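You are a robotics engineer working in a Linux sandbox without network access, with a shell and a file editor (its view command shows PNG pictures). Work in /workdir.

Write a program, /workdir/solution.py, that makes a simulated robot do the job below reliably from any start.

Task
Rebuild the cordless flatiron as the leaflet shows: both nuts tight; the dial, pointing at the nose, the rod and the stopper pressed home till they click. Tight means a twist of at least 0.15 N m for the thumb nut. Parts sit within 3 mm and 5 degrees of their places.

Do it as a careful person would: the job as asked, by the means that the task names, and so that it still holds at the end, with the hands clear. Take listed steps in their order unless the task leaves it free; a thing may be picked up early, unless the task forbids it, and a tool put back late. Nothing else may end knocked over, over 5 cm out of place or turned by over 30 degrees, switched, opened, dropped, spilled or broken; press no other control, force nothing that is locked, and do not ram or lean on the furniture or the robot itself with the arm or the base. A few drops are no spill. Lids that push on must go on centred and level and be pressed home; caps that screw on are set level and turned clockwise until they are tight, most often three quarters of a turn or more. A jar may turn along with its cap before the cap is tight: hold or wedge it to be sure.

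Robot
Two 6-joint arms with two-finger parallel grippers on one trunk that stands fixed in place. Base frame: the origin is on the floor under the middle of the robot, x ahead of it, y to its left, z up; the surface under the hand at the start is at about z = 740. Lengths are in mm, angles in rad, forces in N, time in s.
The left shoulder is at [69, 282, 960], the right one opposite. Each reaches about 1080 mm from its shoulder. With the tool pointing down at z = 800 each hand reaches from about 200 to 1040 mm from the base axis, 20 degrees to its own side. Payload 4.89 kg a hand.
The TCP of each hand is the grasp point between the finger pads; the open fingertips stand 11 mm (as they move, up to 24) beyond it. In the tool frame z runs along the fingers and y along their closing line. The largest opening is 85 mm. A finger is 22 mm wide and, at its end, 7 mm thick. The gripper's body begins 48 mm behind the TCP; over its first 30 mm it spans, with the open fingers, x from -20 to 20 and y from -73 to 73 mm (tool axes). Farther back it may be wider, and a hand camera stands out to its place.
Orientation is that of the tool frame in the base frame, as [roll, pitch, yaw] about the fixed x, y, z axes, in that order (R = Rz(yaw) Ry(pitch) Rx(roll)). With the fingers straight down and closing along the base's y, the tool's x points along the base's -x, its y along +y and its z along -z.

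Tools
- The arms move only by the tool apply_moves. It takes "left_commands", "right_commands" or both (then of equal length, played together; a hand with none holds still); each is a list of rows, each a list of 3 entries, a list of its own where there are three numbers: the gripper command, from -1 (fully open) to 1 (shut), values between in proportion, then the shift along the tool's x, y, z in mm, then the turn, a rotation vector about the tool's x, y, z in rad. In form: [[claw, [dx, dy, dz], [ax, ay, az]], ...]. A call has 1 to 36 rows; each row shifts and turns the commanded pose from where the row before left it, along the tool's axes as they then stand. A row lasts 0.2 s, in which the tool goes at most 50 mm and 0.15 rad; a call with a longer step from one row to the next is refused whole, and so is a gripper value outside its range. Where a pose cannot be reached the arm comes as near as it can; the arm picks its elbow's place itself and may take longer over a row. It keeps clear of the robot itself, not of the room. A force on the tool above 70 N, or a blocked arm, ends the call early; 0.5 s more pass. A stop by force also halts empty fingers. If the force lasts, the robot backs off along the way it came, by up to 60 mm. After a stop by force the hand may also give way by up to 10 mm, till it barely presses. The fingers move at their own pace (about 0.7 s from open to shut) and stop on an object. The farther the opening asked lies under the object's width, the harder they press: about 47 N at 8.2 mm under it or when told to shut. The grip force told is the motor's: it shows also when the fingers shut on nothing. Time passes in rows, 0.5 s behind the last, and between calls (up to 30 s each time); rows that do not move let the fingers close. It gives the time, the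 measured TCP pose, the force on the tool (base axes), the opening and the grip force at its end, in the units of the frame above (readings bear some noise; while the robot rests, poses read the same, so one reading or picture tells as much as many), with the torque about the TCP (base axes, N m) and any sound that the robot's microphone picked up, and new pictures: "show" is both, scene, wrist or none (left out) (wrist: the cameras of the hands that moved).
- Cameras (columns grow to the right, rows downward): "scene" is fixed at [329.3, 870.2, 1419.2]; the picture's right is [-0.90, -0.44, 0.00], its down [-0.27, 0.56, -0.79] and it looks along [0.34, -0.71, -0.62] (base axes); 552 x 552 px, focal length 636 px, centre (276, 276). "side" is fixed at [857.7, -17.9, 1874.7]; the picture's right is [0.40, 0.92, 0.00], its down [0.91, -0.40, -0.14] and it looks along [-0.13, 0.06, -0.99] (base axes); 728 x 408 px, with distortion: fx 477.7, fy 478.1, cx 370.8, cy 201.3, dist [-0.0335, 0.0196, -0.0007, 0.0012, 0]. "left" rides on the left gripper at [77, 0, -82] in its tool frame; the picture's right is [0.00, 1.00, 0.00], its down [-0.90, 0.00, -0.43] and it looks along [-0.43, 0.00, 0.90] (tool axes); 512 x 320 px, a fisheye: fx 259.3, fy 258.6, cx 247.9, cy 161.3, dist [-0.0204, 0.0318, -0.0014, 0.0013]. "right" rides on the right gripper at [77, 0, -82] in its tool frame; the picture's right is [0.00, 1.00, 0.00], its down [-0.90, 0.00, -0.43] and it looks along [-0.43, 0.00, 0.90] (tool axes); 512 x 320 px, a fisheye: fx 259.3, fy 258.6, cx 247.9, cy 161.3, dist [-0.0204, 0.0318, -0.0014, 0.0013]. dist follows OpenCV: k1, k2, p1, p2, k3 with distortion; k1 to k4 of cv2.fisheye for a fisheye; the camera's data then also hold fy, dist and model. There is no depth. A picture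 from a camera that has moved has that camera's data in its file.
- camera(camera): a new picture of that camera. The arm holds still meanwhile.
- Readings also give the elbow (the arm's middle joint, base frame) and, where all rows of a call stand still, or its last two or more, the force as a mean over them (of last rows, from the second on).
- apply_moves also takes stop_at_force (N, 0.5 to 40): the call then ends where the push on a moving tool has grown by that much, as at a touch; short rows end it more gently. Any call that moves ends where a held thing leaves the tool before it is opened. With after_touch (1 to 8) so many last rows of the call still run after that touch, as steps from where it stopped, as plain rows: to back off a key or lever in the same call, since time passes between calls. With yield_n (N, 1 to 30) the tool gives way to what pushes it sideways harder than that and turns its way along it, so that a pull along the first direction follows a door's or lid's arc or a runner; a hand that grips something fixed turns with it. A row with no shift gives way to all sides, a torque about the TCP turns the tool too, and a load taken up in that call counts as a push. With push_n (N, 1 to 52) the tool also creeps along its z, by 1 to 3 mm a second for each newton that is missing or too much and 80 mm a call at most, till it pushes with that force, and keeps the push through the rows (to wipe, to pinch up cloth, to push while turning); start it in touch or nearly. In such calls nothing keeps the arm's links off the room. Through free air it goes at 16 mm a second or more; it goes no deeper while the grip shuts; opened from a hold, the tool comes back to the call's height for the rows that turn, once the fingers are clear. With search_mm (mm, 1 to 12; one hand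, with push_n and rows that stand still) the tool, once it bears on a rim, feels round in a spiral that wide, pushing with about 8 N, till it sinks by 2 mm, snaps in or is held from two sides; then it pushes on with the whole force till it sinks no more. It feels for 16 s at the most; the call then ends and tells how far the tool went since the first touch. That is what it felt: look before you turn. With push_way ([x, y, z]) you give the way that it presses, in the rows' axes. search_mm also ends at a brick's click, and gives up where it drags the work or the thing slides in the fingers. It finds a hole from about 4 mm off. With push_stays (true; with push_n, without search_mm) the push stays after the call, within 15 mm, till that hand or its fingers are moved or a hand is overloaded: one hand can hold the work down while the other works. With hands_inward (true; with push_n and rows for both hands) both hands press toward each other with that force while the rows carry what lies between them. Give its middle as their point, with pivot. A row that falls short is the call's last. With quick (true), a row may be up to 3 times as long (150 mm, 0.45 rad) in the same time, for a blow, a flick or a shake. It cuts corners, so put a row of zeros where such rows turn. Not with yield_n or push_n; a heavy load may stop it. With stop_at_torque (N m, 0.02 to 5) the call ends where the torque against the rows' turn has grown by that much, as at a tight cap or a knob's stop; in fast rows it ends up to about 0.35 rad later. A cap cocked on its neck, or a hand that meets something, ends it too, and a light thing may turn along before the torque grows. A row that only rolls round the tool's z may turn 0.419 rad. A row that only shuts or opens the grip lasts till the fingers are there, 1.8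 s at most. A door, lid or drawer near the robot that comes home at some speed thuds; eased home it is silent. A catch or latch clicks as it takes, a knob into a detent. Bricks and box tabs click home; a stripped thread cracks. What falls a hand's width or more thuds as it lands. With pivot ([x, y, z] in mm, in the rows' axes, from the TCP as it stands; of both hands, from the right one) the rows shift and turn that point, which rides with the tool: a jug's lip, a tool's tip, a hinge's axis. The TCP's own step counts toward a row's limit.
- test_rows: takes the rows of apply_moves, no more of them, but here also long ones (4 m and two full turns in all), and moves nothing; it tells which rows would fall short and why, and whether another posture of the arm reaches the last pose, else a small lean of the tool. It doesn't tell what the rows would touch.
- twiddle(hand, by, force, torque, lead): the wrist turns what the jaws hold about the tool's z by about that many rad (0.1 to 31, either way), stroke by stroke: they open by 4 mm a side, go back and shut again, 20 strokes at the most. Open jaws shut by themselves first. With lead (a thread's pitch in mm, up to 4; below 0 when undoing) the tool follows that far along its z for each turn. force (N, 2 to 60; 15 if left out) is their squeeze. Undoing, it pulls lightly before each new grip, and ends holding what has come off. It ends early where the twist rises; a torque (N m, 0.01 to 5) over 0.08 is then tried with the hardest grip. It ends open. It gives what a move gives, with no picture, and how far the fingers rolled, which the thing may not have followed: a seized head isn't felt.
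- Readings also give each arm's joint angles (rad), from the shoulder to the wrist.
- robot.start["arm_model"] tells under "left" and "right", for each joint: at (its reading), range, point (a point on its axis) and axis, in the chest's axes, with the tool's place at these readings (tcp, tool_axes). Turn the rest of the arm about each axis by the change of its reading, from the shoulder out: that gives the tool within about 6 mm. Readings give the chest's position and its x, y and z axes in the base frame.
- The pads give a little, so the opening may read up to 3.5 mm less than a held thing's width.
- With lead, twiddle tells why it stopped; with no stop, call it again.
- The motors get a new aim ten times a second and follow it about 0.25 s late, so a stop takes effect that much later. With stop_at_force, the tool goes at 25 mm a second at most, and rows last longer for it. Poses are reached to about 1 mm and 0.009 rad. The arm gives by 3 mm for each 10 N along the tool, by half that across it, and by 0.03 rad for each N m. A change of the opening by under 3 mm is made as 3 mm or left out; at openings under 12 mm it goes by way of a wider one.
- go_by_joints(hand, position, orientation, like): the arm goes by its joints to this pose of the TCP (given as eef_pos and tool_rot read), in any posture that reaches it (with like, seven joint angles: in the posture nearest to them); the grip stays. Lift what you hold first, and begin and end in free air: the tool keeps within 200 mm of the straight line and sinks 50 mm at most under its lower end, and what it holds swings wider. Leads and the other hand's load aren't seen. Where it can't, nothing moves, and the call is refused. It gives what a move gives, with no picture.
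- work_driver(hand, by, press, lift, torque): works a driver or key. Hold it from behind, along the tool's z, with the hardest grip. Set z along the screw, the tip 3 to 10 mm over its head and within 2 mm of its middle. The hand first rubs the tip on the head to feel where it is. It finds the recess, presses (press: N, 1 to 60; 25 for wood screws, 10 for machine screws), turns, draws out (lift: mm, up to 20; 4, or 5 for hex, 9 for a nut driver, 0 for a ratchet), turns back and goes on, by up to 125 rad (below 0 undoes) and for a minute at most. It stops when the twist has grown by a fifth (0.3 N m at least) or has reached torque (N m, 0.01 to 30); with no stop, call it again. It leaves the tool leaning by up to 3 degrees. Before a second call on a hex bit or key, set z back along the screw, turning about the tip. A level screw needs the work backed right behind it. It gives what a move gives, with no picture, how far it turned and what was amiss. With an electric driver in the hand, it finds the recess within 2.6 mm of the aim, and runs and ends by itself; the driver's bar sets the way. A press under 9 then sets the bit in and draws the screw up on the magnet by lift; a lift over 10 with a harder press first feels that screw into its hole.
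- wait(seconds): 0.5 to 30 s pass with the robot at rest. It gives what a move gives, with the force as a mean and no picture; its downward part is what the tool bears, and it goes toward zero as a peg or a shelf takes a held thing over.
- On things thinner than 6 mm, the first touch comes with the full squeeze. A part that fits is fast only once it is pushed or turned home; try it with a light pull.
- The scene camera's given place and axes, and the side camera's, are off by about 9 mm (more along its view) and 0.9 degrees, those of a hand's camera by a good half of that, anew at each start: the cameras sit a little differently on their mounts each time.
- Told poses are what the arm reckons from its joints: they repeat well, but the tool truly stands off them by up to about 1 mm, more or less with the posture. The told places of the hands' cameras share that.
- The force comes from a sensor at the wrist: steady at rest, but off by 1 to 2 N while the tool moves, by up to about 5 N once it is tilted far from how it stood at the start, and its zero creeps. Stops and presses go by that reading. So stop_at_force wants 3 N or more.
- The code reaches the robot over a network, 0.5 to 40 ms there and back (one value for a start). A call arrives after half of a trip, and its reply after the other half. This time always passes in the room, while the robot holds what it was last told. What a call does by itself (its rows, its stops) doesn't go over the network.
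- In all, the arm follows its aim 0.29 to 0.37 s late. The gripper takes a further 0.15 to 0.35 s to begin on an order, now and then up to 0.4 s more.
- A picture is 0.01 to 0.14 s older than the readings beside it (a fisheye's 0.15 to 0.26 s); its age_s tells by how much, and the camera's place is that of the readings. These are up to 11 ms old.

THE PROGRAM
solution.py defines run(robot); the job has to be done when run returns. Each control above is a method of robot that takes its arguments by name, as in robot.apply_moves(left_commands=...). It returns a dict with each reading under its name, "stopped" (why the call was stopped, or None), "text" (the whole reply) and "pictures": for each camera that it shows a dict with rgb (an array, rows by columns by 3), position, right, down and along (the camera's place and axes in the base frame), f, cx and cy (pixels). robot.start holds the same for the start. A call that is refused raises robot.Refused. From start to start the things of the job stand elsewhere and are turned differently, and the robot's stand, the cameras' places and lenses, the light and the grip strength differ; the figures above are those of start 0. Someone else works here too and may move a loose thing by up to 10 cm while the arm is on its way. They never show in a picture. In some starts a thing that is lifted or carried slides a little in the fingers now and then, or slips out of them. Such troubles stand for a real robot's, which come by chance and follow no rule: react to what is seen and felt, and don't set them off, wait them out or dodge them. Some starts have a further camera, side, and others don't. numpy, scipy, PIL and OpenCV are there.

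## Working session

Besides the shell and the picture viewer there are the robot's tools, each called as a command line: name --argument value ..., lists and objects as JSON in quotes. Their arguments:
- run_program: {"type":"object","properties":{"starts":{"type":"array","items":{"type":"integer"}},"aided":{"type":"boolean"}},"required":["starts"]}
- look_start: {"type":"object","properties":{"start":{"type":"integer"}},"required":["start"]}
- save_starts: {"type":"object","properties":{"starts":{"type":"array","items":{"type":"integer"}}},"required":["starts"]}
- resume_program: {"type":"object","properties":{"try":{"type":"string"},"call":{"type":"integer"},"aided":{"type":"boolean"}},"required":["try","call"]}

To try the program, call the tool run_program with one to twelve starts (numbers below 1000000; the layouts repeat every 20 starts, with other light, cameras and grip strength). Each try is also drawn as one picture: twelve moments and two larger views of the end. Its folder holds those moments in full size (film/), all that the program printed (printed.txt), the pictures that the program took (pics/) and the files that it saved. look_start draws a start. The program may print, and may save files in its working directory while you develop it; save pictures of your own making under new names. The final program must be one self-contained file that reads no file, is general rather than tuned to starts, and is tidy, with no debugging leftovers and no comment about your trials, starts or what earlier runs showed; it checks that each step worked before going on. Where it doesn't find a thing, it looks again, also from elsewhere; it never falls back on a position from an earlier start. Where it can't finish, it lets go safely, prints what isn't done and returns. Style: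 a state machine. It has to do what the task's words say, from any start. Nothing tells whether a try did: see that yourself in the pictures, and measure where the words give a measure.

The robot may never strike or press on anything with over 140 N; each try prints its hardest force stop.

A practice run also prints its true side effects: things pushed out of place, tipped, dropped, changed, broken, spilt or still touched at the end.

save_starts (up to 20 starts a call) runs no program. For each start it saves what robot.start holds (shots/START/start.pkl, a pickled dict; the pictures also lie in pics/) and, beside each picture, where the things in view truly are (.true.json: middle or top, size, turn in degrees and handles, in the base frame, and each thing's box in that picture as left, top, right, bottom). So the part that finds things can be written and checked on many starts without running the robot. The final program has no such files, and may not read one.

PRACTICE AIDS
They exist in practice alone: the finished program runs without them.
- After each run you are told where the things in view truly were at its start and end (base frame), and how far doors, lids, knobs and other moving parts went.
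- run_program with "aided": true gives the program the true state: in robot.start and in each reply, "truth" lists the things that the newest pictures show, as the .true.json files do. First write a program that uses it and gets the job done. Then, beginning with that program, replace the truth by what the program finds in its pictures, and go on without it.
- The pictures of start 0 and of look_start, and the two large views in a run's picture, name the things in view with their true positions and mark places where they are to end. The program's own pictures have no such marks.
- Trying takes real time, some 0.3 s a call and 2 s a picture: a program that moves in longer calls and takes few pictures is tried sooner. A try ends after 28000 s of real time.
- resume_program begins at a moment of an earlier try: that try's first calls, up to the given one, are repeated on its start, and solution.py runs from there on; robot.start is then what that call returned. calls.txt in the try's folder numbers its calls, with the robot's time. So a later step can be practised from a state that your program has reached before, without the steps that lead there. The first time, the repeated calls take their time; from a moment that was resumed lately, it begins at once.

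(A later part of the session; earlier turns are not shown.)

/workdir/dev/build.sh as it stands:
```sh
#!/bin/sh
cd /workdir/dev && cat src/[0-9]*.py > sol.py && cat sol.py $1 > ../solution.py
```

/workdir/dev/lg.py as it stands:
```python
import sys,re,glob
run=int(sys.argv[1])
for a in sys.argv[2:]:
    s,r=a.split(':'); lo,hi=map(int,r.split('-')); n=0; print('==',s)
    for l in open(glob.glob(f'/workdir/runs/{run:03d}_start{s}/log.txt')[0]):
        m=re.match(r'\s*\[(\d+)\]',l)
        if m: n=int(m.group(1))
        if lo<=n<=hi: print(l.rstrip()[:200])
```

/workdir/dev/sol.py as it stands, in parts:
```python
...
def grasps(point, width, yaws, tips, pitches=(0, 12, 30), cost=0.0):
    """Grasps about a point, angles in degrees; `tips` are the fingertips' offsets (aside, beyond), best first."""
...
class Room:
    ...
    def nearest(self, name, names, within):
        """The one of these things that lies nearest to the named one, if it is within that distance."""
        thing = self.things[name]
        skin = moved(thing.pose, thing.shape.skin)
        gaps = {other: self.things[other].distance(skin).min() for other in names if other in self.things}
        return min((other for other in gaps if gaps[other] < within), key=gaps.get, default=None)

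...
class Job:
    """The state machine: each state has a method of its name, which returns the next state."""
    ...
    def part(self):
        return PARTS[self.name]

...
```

run_program --starts '[502,503,510,512,513,514,515,516,517,518,519,522]' --aided true

```text
start 502: the program ran to its end; ended at 1227 s after 540 calls; force stops 0; side effects: none; picture: runs/017_start502/film.png
truly, at the start (base frame, mm): soleplate middle [589.0, -43.0, 795.0], turned -173.0 degrees; steam gasket middle [529.0, -492.0, 751.0], turned 54.0 degrees; iron skirt middle [639.0, 218.0, 759.0], turned 13.0 degrees; water tank middle [548.0, 315.0, 773.0], turned 13.0 degrees; heel block middle [575.0, 446.0, 767.0], turned 76.0 degrees; iron handle middle [730.0, -339.0, 754.0], turned -78.0 degrees; thermostat dial middle [566.0, -284.0, 752.0], turned -165.0 degrees; thumb nut middle [579.0, -329.0, 754.0], turned 15.0 degrees; thumb nut middle [671.0, -429.0, 754.0], turned -72.0 degrees; anti-scale rod middle [556.0, -487.0, 756.0], turned 70.0 degrees; filler stopper middle [503.0, -408.0, 755.0], turned -77.0 degrees; housing tray middle [626.0, 267.0, 745.0], turned -77.0 degrees; fittings tray middle [632.0, -360.0, 753.0], turned -78.0 degrees
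truly, at the end (base frame, mm): soleplate middle [599.0, -18.0, 795.0], turned -5.0 degrees; steam gasket middle [580.0, -16.0, 755.0], turned 120.0 degrees; iron skirt middle [601.0, -18.0, 763.0], turned -5.0 degrees; water tank middle [549.0, -14.0, 797.0], turned -4.0 degrees; heel block middle [698.0, -26.0, 797.0], turned -5.0 degrees; iron handle middle [625.0, -20.0, 833.0], turned -4.0 degrees; thermostat dial middle [638.0, -21.0, 777.0], turned -3.0 degrees; thumb nut middle [551.0, -14.0, 849.0], turned -17.0 degrees; thumb nut middle [698.0, -26.0, 849.0], turned 148.0 degrees; anti-scale rod middle [580.0, -16.0, 831.0], turned -178.0 degrees; filler stopper middle [520.0, -12.0, 801.0], turned 166.0 degrees; fittings tray middle [632.0, -359.0, 753.0], turned -78.0 degrees; housing tray middle [626.0, 267.0, 745.0], turned -77.0 degrees; pink napkin middle [355.0, 681.0, 760.0], its own corners [[352.0, 669.0, 740.0], [341.0, 628.0, 741.0], [415.0, 624.0, 741.0], [378.0, 756.0, 741.0]], 20% lying open; yellow napkin middle [544.0, 638.0, 754.0], its own corners [[605.0, 729.0, 752.0], [556.0, 674.0, 741.0], [474.0, 529.0, 742.0], [518.0, 703.0, 741.0]], 29% lying open
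The iron is rebuilt: both nuts are tight; the dial, the stopper and the rod have clicked.

start 503: the program ran to its end; ended at 1162 s after 539 calls; force stops 0; side effects: none; picture: runs/017_start503/film.png
truly, at the start (base frame, mm): soleplate middle [786.0, -41.0, 795.0], turned -12.0 degrees; steam gasket middle [720.0, -266.0, 751.0], turned -74.0 degrees; iron skirt middle [844.0, 261.0, 759.0], turned 12.0 degrees; water tank middle [755.0, 360.0, 773.0], turned 12.0 degrees; heel block middle [740.0, 475.0, 767.0], turned 39.0 degrees; iron handle middle [932.0, -278.0, 754.0], turned -74.0 degrees; thermostat dial middle [803.0, -320.0, 752.0], turned -53.0 degrees; thumb nut middle [698.0, -183.0, 748.0], turned 84.0 degrees; thumb nut middle [996.0, -239.0, 748.0], turned 10.0 degrees; anti-scale rod middle [786.0, -439.0, 756.0], turned 58.0 degrees; filler stopper middle [731.0, -405.0, 757.0], turned 118.0 degrees
truly, at the end (base frame, mm): soleplate middle [600.0, -1.0, 795.0], turned 0.0 degrees; steam gasket middle [580.0, -1.0, 755.0], turned -63.0 degrees; iron skirt middle [601.0, -1.0, 763.0], turned 0.0 degrees; water tank middle [550.0, -1.0, 797.0], turned -1.0 degrees; heel block middle [699.0, -1.0, 797.0], turned 0.0 degrees; iron handle middle [626.0, -1.0, 833.0], turned 0.0 degrees; thermostat dial middle [639.0, -1.0, 777.0], turned 0.0 degrees; thumb nut middle [552.0, -1.0, 849.0], turned 104.0 degrees; thumb nut middle [699.0, -1.0, 849.0], turned -109.0 degrees; anti-scale rod middle [581.0, -1.0, 831.0], turned 159.0 degrees; filler stopper middle [520.0, 0.0, 801.0], turned -98.0 degrees
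The iron is rebuilt: both nuts are tight; the dial, the stopper and the rod have clicked.

start 510: the program ran to its end; ended at 1279 s after 606 calls; force stops 0; side effects: none; picture: runs/017_start510/film.png
truly, at the start (base frame, mm): soleplate middle [625.0, -21.0, 795.0], turned -4.0 degrees; steam gasket middle [580.0, -358.0, 751.0], turned -70.0 degrees; iron skirt middle [683.0, 260.0, 759.0], turned -15.0 degrees; water tank middle [728.0, 533.0, 767.0], turned -132.0 degrees; heel block middle [753.0, 366.0, 773.0], turned -65.0 degrees; iron handle middle [764.0, -313.0, 754.0], turned -84.0 degrees; thermostat dial middle [593.0, -290.0, 752.0], turned 68.0 degrees; thumb nut middle [535.0, -236.0, 754.0], turned 10.0 degrees; thumb nut middle [686.0, -266.0, 754.0], turned -168.0 degrees; anti-scale rod middle [643.0, -434.0, 754.0], turned 134.0 degrees; filler stopper middle [544.0, -433.0, 755.0], turned -61.0 degrees; housing tray middle [695.0, 309.0, 745.0], turned -105.0 degrees; fittings tray middle [665.0, -322.0, 753.0], turned -84.0 degrees
truly, at the end (base frame, mm): soleplate middle [603.0, -2.0, 795.0], turned -1.0 degrees; steam gasket middle [583.0, -1.0, 755.0], turned 49.0 degrees; iron skirt middle [603.0, -2.0, 763.0], turned -1.0 degrees; water tank middle [552.0, -1.0, 797.0], turned -2.0 degrees; heel block middle [702.0, -4.0, 797.0], turned 179.0 degrees; iron handle middle [629.0, -2.0, 833.0], turned -1.0 degrees; thermostat dial middle [641.0, -3.0, 777.0], turned -1.0 degrees; thumb nut middle [701.0, -4.0, 849.0], turned -84.0 degrees; thumb nut middle [555.0, -1.0, 849.0], turned 164.0 degrees; anti-scale rod middle [583.0, -1.0, 831.0], turned 166.0 degrees; filler stopper middle [523.0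, 0.0, 801.0], turned 168.0 degrees; fittings tray middle [665.0, -322.0, 753.0], turned -84.0 degrees; housing tray middle [695.0, 309.0, 745.0], turned -105.0 degrees
The iron is rebuilt: both nuts are tight; the dial, the stopper and the rod have clicked.

start 512: the program ran to its end; ended at 1106 s after 494 calls; force stops 0; side effects: none; picture: runs/017_start512/film.png
truly, at the start (base frame, mm): soleplate middle [655.0, 25.0, 795.0], turned -23.0 degrees; steam gasket middle [569.0, -312.0, 751.0], turned 30.0 degrees; iron skirt middle [628.0, 263.0, 759.0], turned 4.0 degrees; water tank middle [554.0, 373.0, 773.0], turned 4.0 degrees; heel block middle [564.0, 484.0, 767.0], turned -159.0 degrees; iron handle middle [776.0, -279.0, 754.0], turned 96.0 degrees; thermostat dial middle [610.0, -251.0, 752.0], turned 167.0 degrees; thumb nut middle [578.0, -180.0, 748.0], turned 110.0 degrees; thumb nut middle [728.0, -382.0, 754.0], turned 112.0 degrees; anti-scale rod middle [620.0, -324.0, 754.0], turned 56.0 degrees; filler stopper middle [517.0, -423.0, 749.0], turned -103.0 degrees; fittings tray middle [678.0, -305.0, 753.0], turned -82.0 degrees; housing tray middle [624.0, 313.0, 745.0], turned -86.0 degrees
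truly, at the end (base frame, mm): soleplate middle [601.0, -3.0, 795.0], turned -2.0 degrees; steam gasket middle [581.0, -2.0, 755.0], turned 24.0 degrees; iron skirt middle [603.0, -3.0, 763.0], turned -2.0 degrees; water tank middle [551.0, -2.0, 797.0], turned -1.0 degrees; heel block middle [701.0, -5.0, 797.0], turned 178.0 degrees; iron handle middle [628.0, -4.0, 833.0], turned -2.0 degrees; thermostat dial middle [640.0, -4.0, 777.0], turned -1.0 degrees; thumb nut middle [700.0, -6.0, 849.0], turned 47.0 degrees; thumb nut middle [553.0, -2.0, 849.0], turned 80.0 degrees; anti-scale rod middle [582.0, -2.0, 831.0], turned 157.0 degrees; filler stopper middle [522.0, -1.0, 801.0], turned 170.0 degrees; housing tray middle [624.0, 313.0, 745.0], turned -86.0 degrees; fittings tray middle [678.0, -305.0, 753.0], turned -82.0 degrees
The iron is rebuilt: both nuts are tight; the dial, the stopper and the rod have clicked.

start 513: the program ran to its end; ended at 1126 s after 539 calls; force stops 0; side effects: none; picture: runs/017_start513/film.png
truly, at the start (base frame, mm): soleplate middle [831.0, 56.0, 795.0], turned 82.0 degrees; steam gasket middle [659.0, -268.0, 751.0], turned -123.0 degrees; iron skirt middle [797.0, 319.0, 759.0], turned 12.0 degrees; water tank middle [708.0, 418.0, 773.0], turned 12.0 degrees; heel block middle [782.0, 459.0, 773.0], turned -166.0 degrees; iron handle middle [873.0, -230.0, 754.0], turned -75.0 degrees; thermostat dial middle [730.0, -199.0, 752.0], turned -75.0 degrees; thumb nut middle [714.0, -268.0, 754.0], turned 113.0 degrees; thumb nut middle [807.0, -388.0, 748.0], turned 12.0 degrees; anti-scale rod middle [821.0, -316.0, 754.0], turned -89.0 degrees; filler stopper middle [695.0, -383.0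, 755.0], turned -116.0 degrees; housing tray middle [785.0, 368.0, 745.0], turned -78.0 degrees; fittings tray middle [776.0, -255.0, 753.0], turned -75.0 degrees
truly, at the end (base frame, mm): soleplate middle [602.0, -1.0, 795.0], turned 0.0 degrees; steam gasket middle [582.0, -1.0, 755.0], turned -112.0 degrees; iron skirt middle [603.0, -1.0, 763.0], turned 0.0 degrees; water tank middle [552.0, -1.0, 797.0], turned 0.0 degrees; heel block middle [701.0, -1.0, 797.0], turned 180.0 degrees; iron handle middle [627.0, -1.0, 833.0], turned 0.0 degrees; thermostat dial middle [641.0, -1.0, 777.0], turned 0.0 degrees; thumb nut middle [554.0, 0.0, 849.0], turned 70.0 degrees; thumb nut middle [701.0, -2.0, 849.0], turned 8.0 degrees; anti-scale rod middle [582.0, -1.0, 831.0], turned -172.0 degrees; filler stopper middle [522.0, -1.0, 801.0], turned 155.0 degrees
The iron is rebuilt: both nuts are tight; the dial, the stopper and the rod have clicked.

start 514: the program ran to its end; ended at 1204 s after 547 calls; force stops 0; side effects: none; picture: runs/017_start514/film.png
truly, at the start (base frame, mm): soleplate middle [739.0, -56.0, 795.0], turned -24.0 degrees; steam gasket middle [666.0, -399.0, 751.0], turned 80.0 degrees; iron skirt middle [750.0, 207.0, 759.0], turned 10.0 degrees; water tank middle [746.0, 347.0, 773.0], turned 5.0 degrees; heel block middle [810.0, 474.0, 767.0], turned 128.0 degrees; iron handle middle [885.0, -327.0, 754.0], turned -75.0 degrees; thermostat dial middle [742.0, -297.0, 752.0], turned -75.0 degrees; thumb nut middle [737.0, -385.0, 754.0], turned 14.0 degrees; thumb nut middle [824.0, -363.0, 754.0], turned -103.0 degrees; anti-scale rod middle [800.0, -462.0, 756.0], turned 146.0 degrees; filler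 stopper middle [690.0, -463.0, 755.0], turned 20.0 degrees
truly, at the end (base frame, mm): soleplate middle [596.0, -33.0, 795.0], turned -2.0 degrees; steam gasket middle [576.0, -32.0, 755.0], turned 85.0 degrees; iron skirt middle [597.0, -33.0, 763.0], turned -2.0 degrees; water tank middle [546.0, -31.0, 797.0], turned -2.0 degrees; heel block middle [695.0, -35.0, 797.0], turned -2.0 degrees; iron handle middle [622.0, -33.0, 833.0], turned -2.0 degrees; thermostat dial middle [635.0, -34.0, 777.0], turned -2.0 degrees; thumb nut middle [695.0, -36.0, 849.0], turned -150.0 degrees; thumb nut middle [548.0, -31.0, 849.0], turned -117.0 degrees; anti-scale rod middle [577.0, -32.0, 831.0], turned -173.0 degrees; filler stopper middle [516.0, -30.0, 801.0], turned -47.0 degrees
The iron is rebuilt: both nuts are tight; the dial, the stopper and the rod have clicked.

start 515: the program ran to its end; ended at 1279 s after 591 calls; force stops 0; side effects: none; picture: runs/017_start515/film.png
truly, at the start (base frame, mm): soleplate middle [758.0, 6.0, 795.0], turned 106.0 degrees; steam gasket middle [670.0, -344.0, 751.0], turned 31.0 degrees; iron skirt middle [794.0, 261.0, 759.0], turned 12.0 degrees; water tank middle [705.0, 360.0, 773.0], turned 12.0 degrees; heel block middle [697.0, 452.0, 767.0], turned 132.0 degrees; iron handle middle [879.0, -289.0, 754.0], turned -78.0 degrees; thermostat dial middle [712.0, -255.0, 752.0], turned 15.0 degrees; thumb nut middle [774.0, -215.0, 754.0], turned -67.0 degrees; thumb nut middle [815.0, -303.0, 754.0], turned -78.0 degrees; anti-scale rod middle [770.0, -317.0, 754.0], turned 7.0 degrees; filler stopper middle [678.0, -439.0, 755.0], turned -106.0 degrees; fittings tray middle [781.0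, -310.0, 753.0], turned -78.0 degrees; housing tray middle [783.0, 310.0, 745.0], turned -78.0 degrees
truly, at the end (base frame, mm): soleplate middle [601.0, 2.0, 795.0], turned 2.0 degrees; steam gasket middle [582.0, 2.0, 755.0], turned 88.0 degrees; iron skirt middle [602.0, 3.0, 763.0], turned 1.0 degrees; water tank middle [551.0, 1.0, 797.0], turned 1.0 degrees; heel block middle [701.0, 5.0, 797.0], turned -179.0 degrees; iron handle middle [627.0, 3.0, 833.0], turned 2.0 degrees; thermostat dial middle [640.0, 3.0, 777.0], turned 2.0 degrees; thumb nut middle [700.0, 5.0, 849.0], turned 150.0 degrees; thumb nut middle [553.0, 1.0, 849.0], turned -96.0 degrees; anti-scale rod middle [582.0, 2.0, 831.0], turned 173.0 degrees; filler stopper middle [521.0, 0.0, 801.0], turned 137.0 degrees
The iron is rebuilt: both nuts are tight; the dial, the stopper and the rod have clicked.

start 516: the program ran to its end; ended at 1065 s after 499 calls; force stops 0; side effects: none; picture: runs/017_start516/film.png
truly, at the start (base frame, mm): soleplate middle [756.0, 102.0, 795.0], turned -2.0 degrees; steam gasket middle [710.0, -285.0, 751.0], turned -58.0 degrees; iron skirt middle [839.0, 319.0, 759.0], turned 13.0 degrees; water tank middle [748.0, 416.0, 773.0], turned 13.0 degrees; heel block middle [845.0, 441.0, 773.0], turned 77.0 degrees; iron handle middle [931.0, -229.0, 754.0], turned -81.0 degrees; thermostat dial middle [792.0, -185.0, 752.0], turned -81.0 degrees; thumb nut middle [828.0, -264.0, 754.0], turned -70.0 degrees; thumb nut middle [830.0, -145.0, 754.0], turned -120.0 degrees; anti-scale rod middle [773.0, -256.0, 754.0], turned -46.0 degrees; filler stopper middle [761.0, -291.0, 755.0], turned 36.0 degrees; housing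 tray middle [827.0, 367.0, 745.0], turned -77.0 degrees
truly, at the end (base frame, mm): soleplate middle [603.0, -1.0, 795.0], turned 0.0 degrees; steam gasket middle [583.0, -1.0, 755.0], turned -23.0 degrees; iron skirt middle [604.0, -1.0, 763.0], turned 0.0 degrees; water tank middle [553.0, -1.0, 797.0], turned -1.0 degrees; heel block middle [702.0, -1.0, 797.0], turned 0.0 degrees; iron handle middle [629.0, -1.0, 833.0], turned 0.0 degrees; thermostat dial middle [642.0, -1.0, 777.0], turned 0.0 degrees; thumb nut middle [702.0, -2.0, 849.0], turned 158.0 degrees; thumb nut middle [555.0, -1.0, 849.0], turned -166.0 degrees; anti-scale rod middle [584.0, -1.0, 831.0], turned 169.0 degrees; filler stopper middle [523.0, 0.0, 801.0], turned -173.0 degrees
The iron is rebuilt: both nuts are tight; the dial, the stopper and the rod have clicked.

start 517: the program ran to its end; ended at 1086 s after 493 calls; force stops 0; side effects: none; picture: runs/017_start517/film.png
truly, at the start (base frame, mm): soleplate middle [645.0, 42.0, 795.0], turned 133.0 degrees; steam gasket middle [566.0, -232.0, 751.0], turned -83.0 degrees; iron skirt middle [714.0, 311.0, 759.0], turned 12.0 degrees; water tank middle [625.0, 410.0, 773.0], turned 12.0 degrees; heel block middle [572.0, 493.0, 767.0], turned -132.0 degrees; iron handle middle [774.0, -276.0, 754.0], turned -83.0 degrees; thermostat dial middle [637.0, -228.0, 752.0], turned -83.0 degrees; thumb nut middle [596.0, -293.0, 754.0], turned 34.0 degrees; thumb nut middle [628.0, -317.0, 754.0], turned -136.0 degrees; anti-scale rod middle [705.0, -347.0, 754.0], turned -38.0 degrees; filler stopper middle [588.0, -321.0, 755.0], turned 87.0 degrees; housing tray middle [703.0, 360.0, 745.0],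 turned -78.0 degrees; fittings tray middle [675.0, -288.0, 753.0], turned -83.0 degrees; leaflet middle [926.0, 49.0, 873.0], turned -90.0 degrees
truly, at the end (base frame, mm): soleplate middle [601.0, 0.0, 795.0], turned 2.0 degrees; steam gasket middle [582.0, -1.0, 755.0], turned -63.0 degrees; iron skirt middle [603.0, 0.0, 763.0], turned 2.0 degrees; water tank middle [551.0, -2.0, 797.0], turned 2.0 degrees; heel block middle [701.0, 4.0, 797.0], turned -178.0 degrees; iron handle middle [627.0, 1.0, 833.0], turned 2.0 degrees; thermostat dial middle [640.0, 1.0, 777.0], turned 3.0 degrees; thumb nut middle [553.0, -2.0, 849.0], turned 94.0 degrees; thumb nut middle [700.0, 3.0, 849.0], turned 66.0 degrees; anti-scale rod middle [582.0, 0.0, 831.0], turned -168.0 degrees; filler stopper middle [522.0, -3.0, 801.0], turned -27.0 degrees; fittings tray middle [675.0, -288.0, 753.0], turned -83.0 degrees; housing tray middle [703.0, 360.0, 745.0], turned -78.0 degrees
The iron is rebuilt: both nuts are tight; the dial, the stopper and the rod have clicked.

start 518: the program ran to its end; ended at 1096 s after 505 calls; force stops 0; side effects: none; picture: runs/017_start518/film.png
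truly, at the start (base frame, mm): soleplate middle [599.0, -39.0, 795.0], turned 70.0 degrees; steam gasket middle [497.0, -382.0, 751.0], turned -57.0 degrees; iron skirt middle [644.0, 211.0, 759.0], turned 12.0 degrees; water tank middle [555.0, 310.0, 773.0], turned 12.0 degrees; heel block middle [554.0, 395.0, 767.0], turned -69.0 degrees; iron handle middle [730.0, -339.0, 754.0], turned -78.0 degrees; thermostat dial middle [582.0, -352.0, 752.0], turned -3.0 degrees; thumb nut middle [587.0, -268.0, 754.0], turned -97.0 degrees; thumb nut middle [637.0, -463.0, 754.0], turned -180.0 degrees; anti-scale rod middle [676.0, -390.0, 754.0], turned 67.0 degrees; filler stopper middle [516.0, -469.0, 755.0], turned -62.0 degrees; housing tray middle [633.0, 260.0, 745.0], turned -78.0 degrees; fittings tray middle [632.0, -360.0, 753.0], turned -78.0 degrees; leaflet middle [876.0, -50.0, 873.0], turned -90.0 degrees
truly, at the end (base frame, mm): soleplate middle [588.0, -19.0, 795.0], turned 1.0 degrees; steam gasket middle [567.0, -19.0, 755.0], turned -41.0 degrees; iron skirt middle [588.0, -19.0, 763.0], turned 1.0 degrees; water tank middle [538.0, -20.0, 797.0], turned 1.0 degrees; heel block middle [687.0, -17.0, 797.0], turned -179.0 degrees; iron handle middle [614.0, -18.0, 833.0], turned 1.0 degrees; thermostat dial middle [627.0, -18.0, 777.0], turned 1.0 degrees; thumb nut middle [687.0, -17.0, 849.0], turned 146.0 degrees; thumb nut middle [540.0, -19.0, 849.0], turned -132.0 degrees; anti-scale rod middle [568.0, -19.0, 831.0], turned -170.0 degrees; filler stopper middle [508.0, -20.0, 801.0], turned 47.0 degrees; fittings tray middle [632.0, -360.0, 753.0], turned -78.0 degrees; housing tray middle [633.0, 260.0, 745.0], turned -78.0 degrees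; pink napkin middle [355.0, 681.0, 760.0], its own corners [[352.0, 669.0, 740.0], [341.0, 628.0, 741.0], [415.0, 624.0, 741.0], [378.0, 756.0, 741.0]], 20% lying open; yellow napkin middle [545.0, 638.0, 754.0], its own corners [[605.0, 729.0, 752.0], [556.0, 674.0, 741.0], [474.0, 528.0, 742.0], [518.0, 703.0, 741.0]], 29% lying open
The iron is rebuilt: both nuts are tight; the dial, the stopper and the rod have clicked.

start 519: the program ran to its end; ended at 1115 s after 521 calls; force stops 0; side effects: none; picture: runs/017_start519/film.png
truly, at the start (base frame, mm): soleplate middle [735.0, 40.0, 795.0], turned -95.0 degrees; steam gasket middle [591.0, -390.0, 751.0], turned 136.0 degrees; iron skirt middle [725.0, 318.0, 759.0], turned 8.0 degrees; water tank middle [643.0, 422.0, 773.0], turned 8.0 degrees; heel block middle [782.0, 442.0, 773.0], turned -82.0 degrees; iron handle middle [802.0, -237.0, 754.0], turned -78.0 degrees; thermostat dial middle [648.0, -202.0, 752.0], turned -91.0 degrees; thumb nut middle [700.0, -165.0, 754.0], turned 77.0 degrees; thumb nut middle [656.0, -128.0, 748.0], turned -14.0 degrees; anti-scale rod middle [675.0, -353.0, 754.0], turned 72.0 degrees; filler stopper middle [630.0, -273.0, 755.0], turned 133.0 degrees; fittings tray middle [704.0, -258.0, 753.0], turned -78.0 degrees; housing tray middle [717.0, 367.0, 745.0], turned -82.0 degrees
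truly, at the end (base frame, mm): soleplate middle [602.0, 10.0, 795.0], turned -1.0 degrees; steam gasket middle [582.0, 10.0, 755.0], turned -138.0 degrees; iron skirt middle [603.0, 10.0, 763.0], turned 0.0 degrees; water tank middle [552.0, 10.0, 797.0], turned -1.0 degrees; heel block middle [702.0, 9.0, 797.0], turned 180.0 degrees; iron handle middle [628.0, 10.0, 833.0], turned -1.0 degrees; thermostat dial middle [641.0, 9.0, 777.0], turned 0.0 degrees; thumb nut middle [554.0, 11.0, 849.0], turned 40.0 degrees; thumb nut middle [701.0, 9.0, 849.0], turned -4.0 degrees; anti-scale rod middle [583.0, 10.0, 831.0], turned 166.0 degrees; filler stopper middle [522.0, 11.0, 801.0], turned 166.0 degrees
The iron is rebuilt: both nuts are tight; the dial, the stopper and the rod have clicked.

start 522: the program ran to its end; ended at 1169 s after 560 calls; force stops 0; side effects: none; picture: runs/017_start522/film.png
truly, at the start (base frame, mm): soleplate middle [589.0, -43.0, 795.0], turned -173.0 degrees; steam gasket middle [529.0, -492.0, 751.0], turned 54.0 degrees; iron skirt middle [639.0, 218.0, 759.0], turned 13.0 degrees; water tank middle [548.0, 315.0, 773.0], turned 13.0 degrees; heel block middle [575.0, 446.0, 767.0], turned 76.0 degrees; iron handle middle [730.0, -339.0, 754.0], turned -78.0 degrees; thermostat dial middle [566.0, -284.0, 752.0], turned -165.0 degrees; thumb nut middle [579.0, -329.0, 754.0], turned 15.0 degrees; thumb nut middle [671.0, -429.0, 754.0], turned -72.0 degrees; anti-scale rod middle [556.0, -488.0, 756.0], turned 70.0 degrees; filler stopper middle [503.0, -408.0, 755.0], turned -77.0 degrees; fittings tray middle [632.0, -360.0, 753.0], turned -78.0 degrees; housing tray middle [626.0, 267.0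, 745.0], turned -77.0 degrees; leaflet middle [885.0, -44.0, 873.0], turned -90.0 degrees
truly, at the end (base frame, mm): soleplate middle [591.0, -26.0, 795.0], turned -7.0 degrees; steam gasket middle [571.0, -23.0, 755.0], turned 79.0 degrees; iron skirt middle [592.0, -26.0, 763.0], turned -8.0 degrees; water tank middle [541.0, -19.0, 797.0], turned -8.0 degrees; heel block middle [689.0, -39.0, 797.0], turned -8.0 degrees; iron handle middle [617.0, -29.0, 833.0], turned -7.0 degrees; thermostat dial middle [630.0, -31.0, 777.0], turned -7.0 degrees; thumb nut middle [689.0, -39.0, 849.0], turned -138.0 degrees; thumb nut middle [544.0, -19.0, 849.0], turned -86.0 degrees; anti-scale rod middle [572.0, -23.0, 831.0], turned 151.0 degrees; filler stopper middle [512.0, -15.0, 801.0], turned 163.0 degrees; fittings tray middle [632.0, -360.0, 753.0], turned -78.0 degrees; housing tray middle [626.0, 267.0, 745.0], turned -77.0 degrees; pink napkin middle [355.0, 681.0, 760.0], its own corners [[352.0, 669.0, 740.0], [341.0, 628.0, 741.0], [415.0, 624.0, 741.0], [378.0, 756.0, 741.0]], 20% lying open; yellow napkin middle [545.0, 638.0, 754.0], its own corners [[605.0, 729.0, 752.0], [556.0, 674.0, 741.0], [474.0, 528.0, 742.0], [518.0, 703.0, 741.0]], 29% lying open
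The iron is rebuilt: both nuts are tight; the dial, the stopper and the rod have clicked.
```

```bash
cd /workdir/dev; sh build.sh; python sm.py 17 | grep -v -E "stage|search \[|heard: thud" | cut -c1-110
```

```text
== start502 [538] t=1223 cpu=58 FINISH  r twiddle 17.8 15.7 4.38T 17.8 15.8 6.30T
   [76] GRIP gasket r: the fingers did not close on the gasket
   [359] FIND rear nut r: (missing)
== start503 [537] t=1157 cpu=55 FINISH  r twiddle 17.8 15.7 4.38T 17.9 15.7 4.60T
   [407] GRIP stopper r: the stopper has moved
== start510 [604] t=1275 cpu=70 FINISH  r twiddle 17.8 15.7 4.38T 17.9 15.7 4.81T
   [116] MOUNT skirt l: the left arm stopped on its way: the held thing left the tool
   [120] FIND skirt l: (missing)
   [156] MOUNT skirt r: the skirt has slid in the fingers
   [208] MOUNT dial r: the right arm stopped on its way: the held thing left the tool
   [212] FIND dial r: (missing)
   [490] MOUNT stopper r: the stopper has slid in the fingers
== start512 [492] t=1102 cpu=47 FINISH  r twiddle 17.8 15.7 4.74T 17.9 15.7 6.30T
== start513 [537] t=1122 cpu=52 FINISH  r twiddle 17.8 15.7 4.41T 17.9 15.7 4.59T
   [188] GRIP heel block l: the fingers met something on their way to the heel block
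== start514 [545] t=1200 cpu=61 FINISH  r twiddle 17.8 15.7 4.24T 17.9 15.7 6.30T
   [148] MOUNT dial r: the right arm stopped on its way: the held thing left the tool
   [152] FIND dial r: (missing)
   [413] PLAN stopper r: nudge
== start515 [589] t=1274 cpu=61 FINISH  r twiddle 17.8 15.7 4.39T 17.9 15.7 6.30T
   [119] MOUNT skirt l: the skirt did not go down into its place
   [132] MOUNT skirt l: the skirt has slid in the fingers
   [183] MOUNT dial r: the right arm stopped on its way: the held thing left the tool
   [187] FIND dial r: (missing)
   [339] MOUNT front nut r: the front nut has slid in the fingers
   [478] MOUNT stopper r: the right arm stopped on its way: the held thing left the tool
   [482] FIND stopper r: (missing)
== start516 [497] t=1061 cpu=52 FINISH  r twiddle 17.8 15.7 4.46T 17.9 15.7 4.52T
== start517 [491] t=1082 cpu=50 FINISH  r twiddle 17.8 15.7 4.38T 17.9 15.7 6.30T
== start518 [503] t=1092 cpu=56 FINISH  r twiddle 17.8 15.7 4.45T 17.9 15.7 4.52T
   [280] GRIP front nut r: the front nut has moved
   [394] GRIP stopper r: the stopper has moved
== start519 [519] t=1110 cpu=49 FINISH  r twiddle 17.8 15.7 4.41T 17.9 15.7 4.81T
   [83] MOUNT gasket r: the gasket has slipped out of the fingers
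== start522 [558] t=1164 cpu=56 FINISH  r twiddle 17.8 15.7 4.45T 17.8 15.7 5.42T
   [84] MOUNT gasket r: the gasket has slid in the fingers
   [170] MOUNT dial r: the dial has slid in the fingers
   [431] GRIP stopper r: the stopper has moved
```

```bash
cd /workdir/dev; python lg.py 17 502:72-135 | grep -v "stop_at_force\|push_n" | cut -c1-170; python lg.py 17 522:76-90 | cut -c1-170;  python lg.py 17 513:184-200 | cut -c1-200; python lg.py 17 519:88-104 | cut -c1-170; python rv.py 17 513:186-191 502:361-364
```

```text
== 502
[72] t=126 cpu=22 FIND gasket r
  found [ 528.7 -491.4  750.8] yaw -0.0 tilt 0.0 score 0.79 err [-0.3  0.6 -0.2] true yaw 54.0 tilt 0
[76] t=133 cpu=24 PLAN gasket r
  plan MOUNT pitch 0 cost 10.0 yaw -15.0 lee 2.5
[76] t=133 cpu=25 GRIP gasket r
    [79]  z 800.0 F [ 0.6 -0.1  0.6] w 30.4 g 0.1
    [82]  z 773.9 F [-0.2 -0.5  1.1] w 19.5 g 8.3 stopped in row 1: the held thing left the tool
    [83]  z 773.9 F [-0.2 -0.2  1.1] w 29.6 g 0.1
  SETBACK grip the fingers did not close on the gasket
[83] t=145 cpu=25 RECOVER gasket r
    [85]  z 824.1 F [-0.1  0.5  0.2] w 85.3 g 0.0
[85] t=148 cpu=25 FIND gasket r
  found [ 529.3 -490.6  750.7] yaw 0.0 tilt 0.0 score 0.8 err [-0.7  0.4 -0.3] true yaw 50.0 tilt 0
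[89] t=153 cpu=26 PLAN gasket r
  plan SET_DOWN pitch -45 cost 4.4 yaw -60.0 lee 9
[89] t=153 cpu=27 GRIP gasket r
    [92]  z 800.8 F [-2.1  3.4  2.4] w 26.0 g 0.0
    [95]  z 772.3 F [-2.6  4.   2. ] w 19.1 g 8.3
[96] t=167 cpu=28 SET_DOWN gasket r
    [100]  z 765.8 F [-3.2  3.5 -1.2] w 39.9 g 0.0
    [102]  z 813.0 F [-2.6  3.3 -1. ] w 85.3 g 0.1
[102] t=179 cpu=28 FIND gasket r
  found [ 512.7 -163.3  744.7] yaw 0.0 tilt 0.0 score 0.84 err [-0.3  0.7 -0.3] true yaw 123.0 tilt 0
[106] t=184 cpu=29 PLAN gasket r
  plan MOUNT pitch 0 cost 0.0 yaw 15.0 lee 0
[106] t=184 cpu=29 GRIP gasket r
    [109]  z 794.1 F [ 0.3 -0.8  0.2] w 39.9 g 0.1
    [112]  z 765.3 F [0.  0.3 0.8] w 19.5 g 6.3
[113] t=195 cpu=29 MOUNT gasket r
  load [ 0.   0.4 -0.4] r [ 0.  -0.2  0.1] 0.7 err [ 0.8  0.8 -0. ] true yaw 119.0 tilt 0
  load [ 0.   0.4 -0.4] r [ 0.  -0.2  0.1] 0.7 err [-0.2  0.4 -0.2] true yaw 119.0 tilt 0
  iron [548.  -11.7 740. ] -3.28 0.6 err [-0.1  0.6 -0. ] true yaw -3.0 tilt 0
  load [ 0.   0.6 -0.4] r [ 0.  -0.2  0.1] 0.71 err [ 0.3  0.4 -0. ] true yaw 119.0 tilt 0
  iron [547.9 -12.  740. ] -3.23 0.63 err [-0.1  0.3 -0. ] true yaw -3.0 tilt 0
    [125]  z 774.7 F [0.5 0.7 0.7] w 34.4 g 0.0
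    [127]  z 901.5 F [0.1 0.  0.1] w 85.3 g 0.1
[127] t=217 cpu=30 CHECK gasket r
  iron [547.7 -12.2 740. ] -3.36 0.65 err [-0.4  0.  -0. ] true yaw -3.0 tilt 0
  seated [-0.3 -0.3 -0.7] r[ 0.1 -0.1 -0.6] 0.89 err [-0.7 -0.1 -0.9] true yaw 119.0 tilt 0
[131] t=222 cpu=30 FIND skirt r
  found [637.2 218.2 759.5] yaw 13.22 tilt 0.0 score 0.72 err [-1.8  0.2  0.5] true yaw 13.0 tilt 0
== 522
[76] t=127 cpu=22 PLAN gasket r
  plan MOUNT pitch 0 cost 10.0 yaw -15.0 lee 2.5
[76] t=127 cpu=23 GRIP gasket r
    [79]  z 800.5 F [ 0.1 -0.4 -1.1] w 29.9 g 0.0
    [82] {'stop_at_force': 7} z 773.6 F [ 0.  -0.1 -0.3] w 29.9 g 0.0
    [83]  z 774.5 F [ 0.1 -0.2  1.3] w 20.0 g 7.3
[84] t=138 cpu=23 MOUNT gasket r
  SETBACK mount the gasket has slid in the fingers
[86] t=141 cpu=24 RECOVER gasket r
[86] t=141 cpu=24 SET_DOWN gasket r
    [88] {'stop_at_force': 5} z 771.2 F [0.1 0.5 0.1] w 20.0 g 7.8
    [89] {'push_n': 4} z 768.0 F [-0.1  0.5  0.4] w 20.0 g 6.5
    [90]  z 768.0 F [0.1 0.4 0. ] w 39.6 g 0.0
== 513
[188] t=296 cpu=31 PLAN heel block l
  plan MOUNT pitch 0 cost 0.0 yaw 14.41 lee 0
[188] t=296 cpu=31 GRIP heel block l
    [191]  z 845.2 F [0.3 0.4 0.1] w 69.3 g 0.0
    [196] {'stop_at_force': 7} z 810.6 F [1.  1.3 0.8] w 69.3 g 0.1 stopped in row 8:
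  SETBACK grip the fingers met something on their way to the heel block
[196] t=308 cpu=31 RECOVER heel block l
    [198]  z 851.2 F [ 1.   0.7 -0.4] w 85.1 g 0.1
[198] t=310 cpu=31 FIND heel block l
  found [801.4 391.5 773.5] yaw 12.6 tilt 0.0 score 0.76 err [-0.6  0.5  0.5] true yaw -167.0 tilt 0
== 519
    [94] {'stop_at_force': 9} z 804.9 F [-0.6 -0.4  0.4] w 17.9 g 0.3
  SETBACK mount the gasket has slipped out of the fingers
[94] t=154 cpu=22 RECOVER gasket r
    [95]  z 804.7 F [-0.6 -0.2  0.1] w 40.5 g 0.1
    [97]  z 904.5 F [-0.4  0.5 -0.1] w 85.1 g 0.0
[97] t=158 cpu=22 CHECK gasket r
  iron [551.4  12.4 740. ] -0.57 0.67 err [-1.6 -0.1  0. ] true yaw -1.0 tilt 0
  seated [-0.2 -0.3 24.4] r[-8.7 26.1  7.5] 0.9 err [-0.8  0.7 -0.3] true yaw -131.0 tilt 28
[101] t=164 cpu=22 PLAN gasket r
  plan MOUNT pitch 0 cost 0.0 yaw 22.09 lee 0
[101] t=164 cpu=22 GRIP gasket r
    [104]  z 833.1 F [-0.9  0.9  1.7] w 40.5 g 0.0
```

View /workdir/m.png

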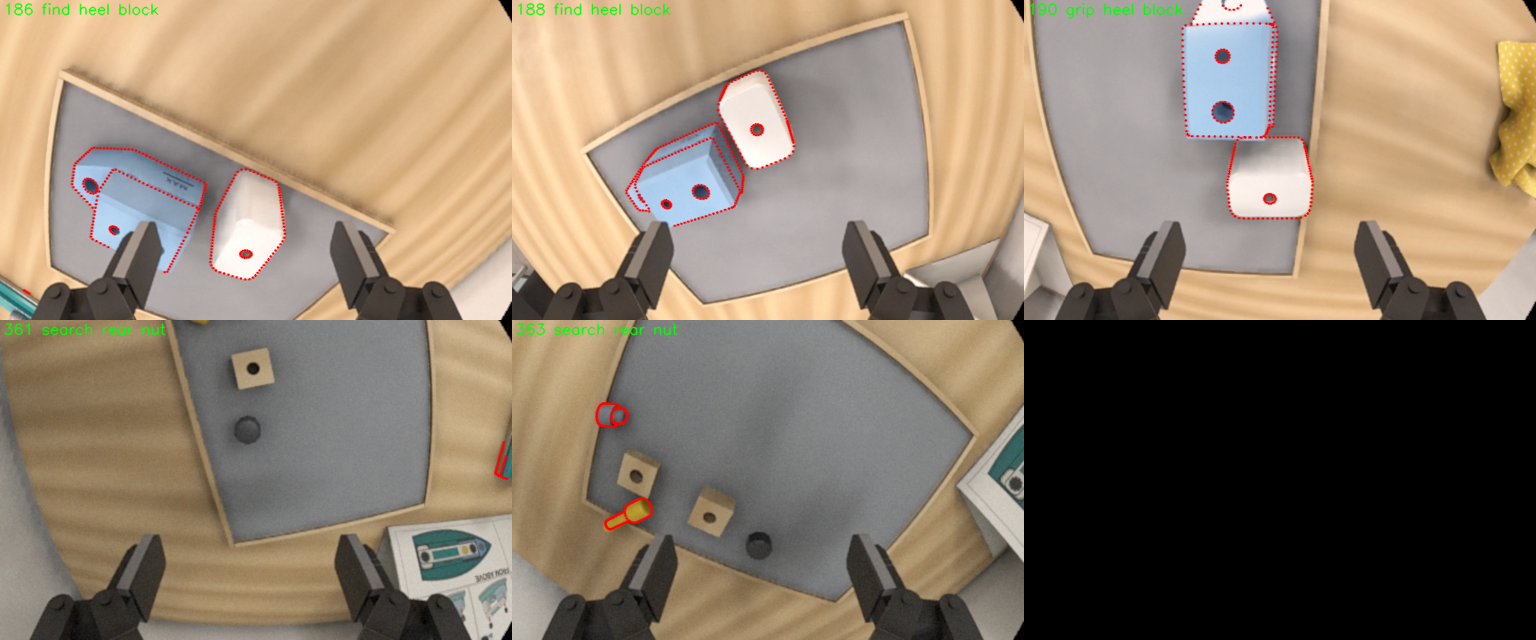

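```bash
cd /workdir/dev; cp dbg.py aside.py; cat >> aside.py <<'E'
_plan=Job.plan; _forced=set()
def _force(self):
    global FINGER_ROOM
    FINGER_ROOM=20.
    if self.name in('gasket','heel block') and self.name not in _forced and not self.step.in_the_way and self.room.nearest(self.name,self.to_do[1:],70):
        _forced.add(self.name); FINGER_ROOM=70.; self.step.spurned=(self.part.grasps[0],)*2
    return _plan(self)
Job.plan=_force
E
sh build.sh aside.py
```

```text
(no output)
```

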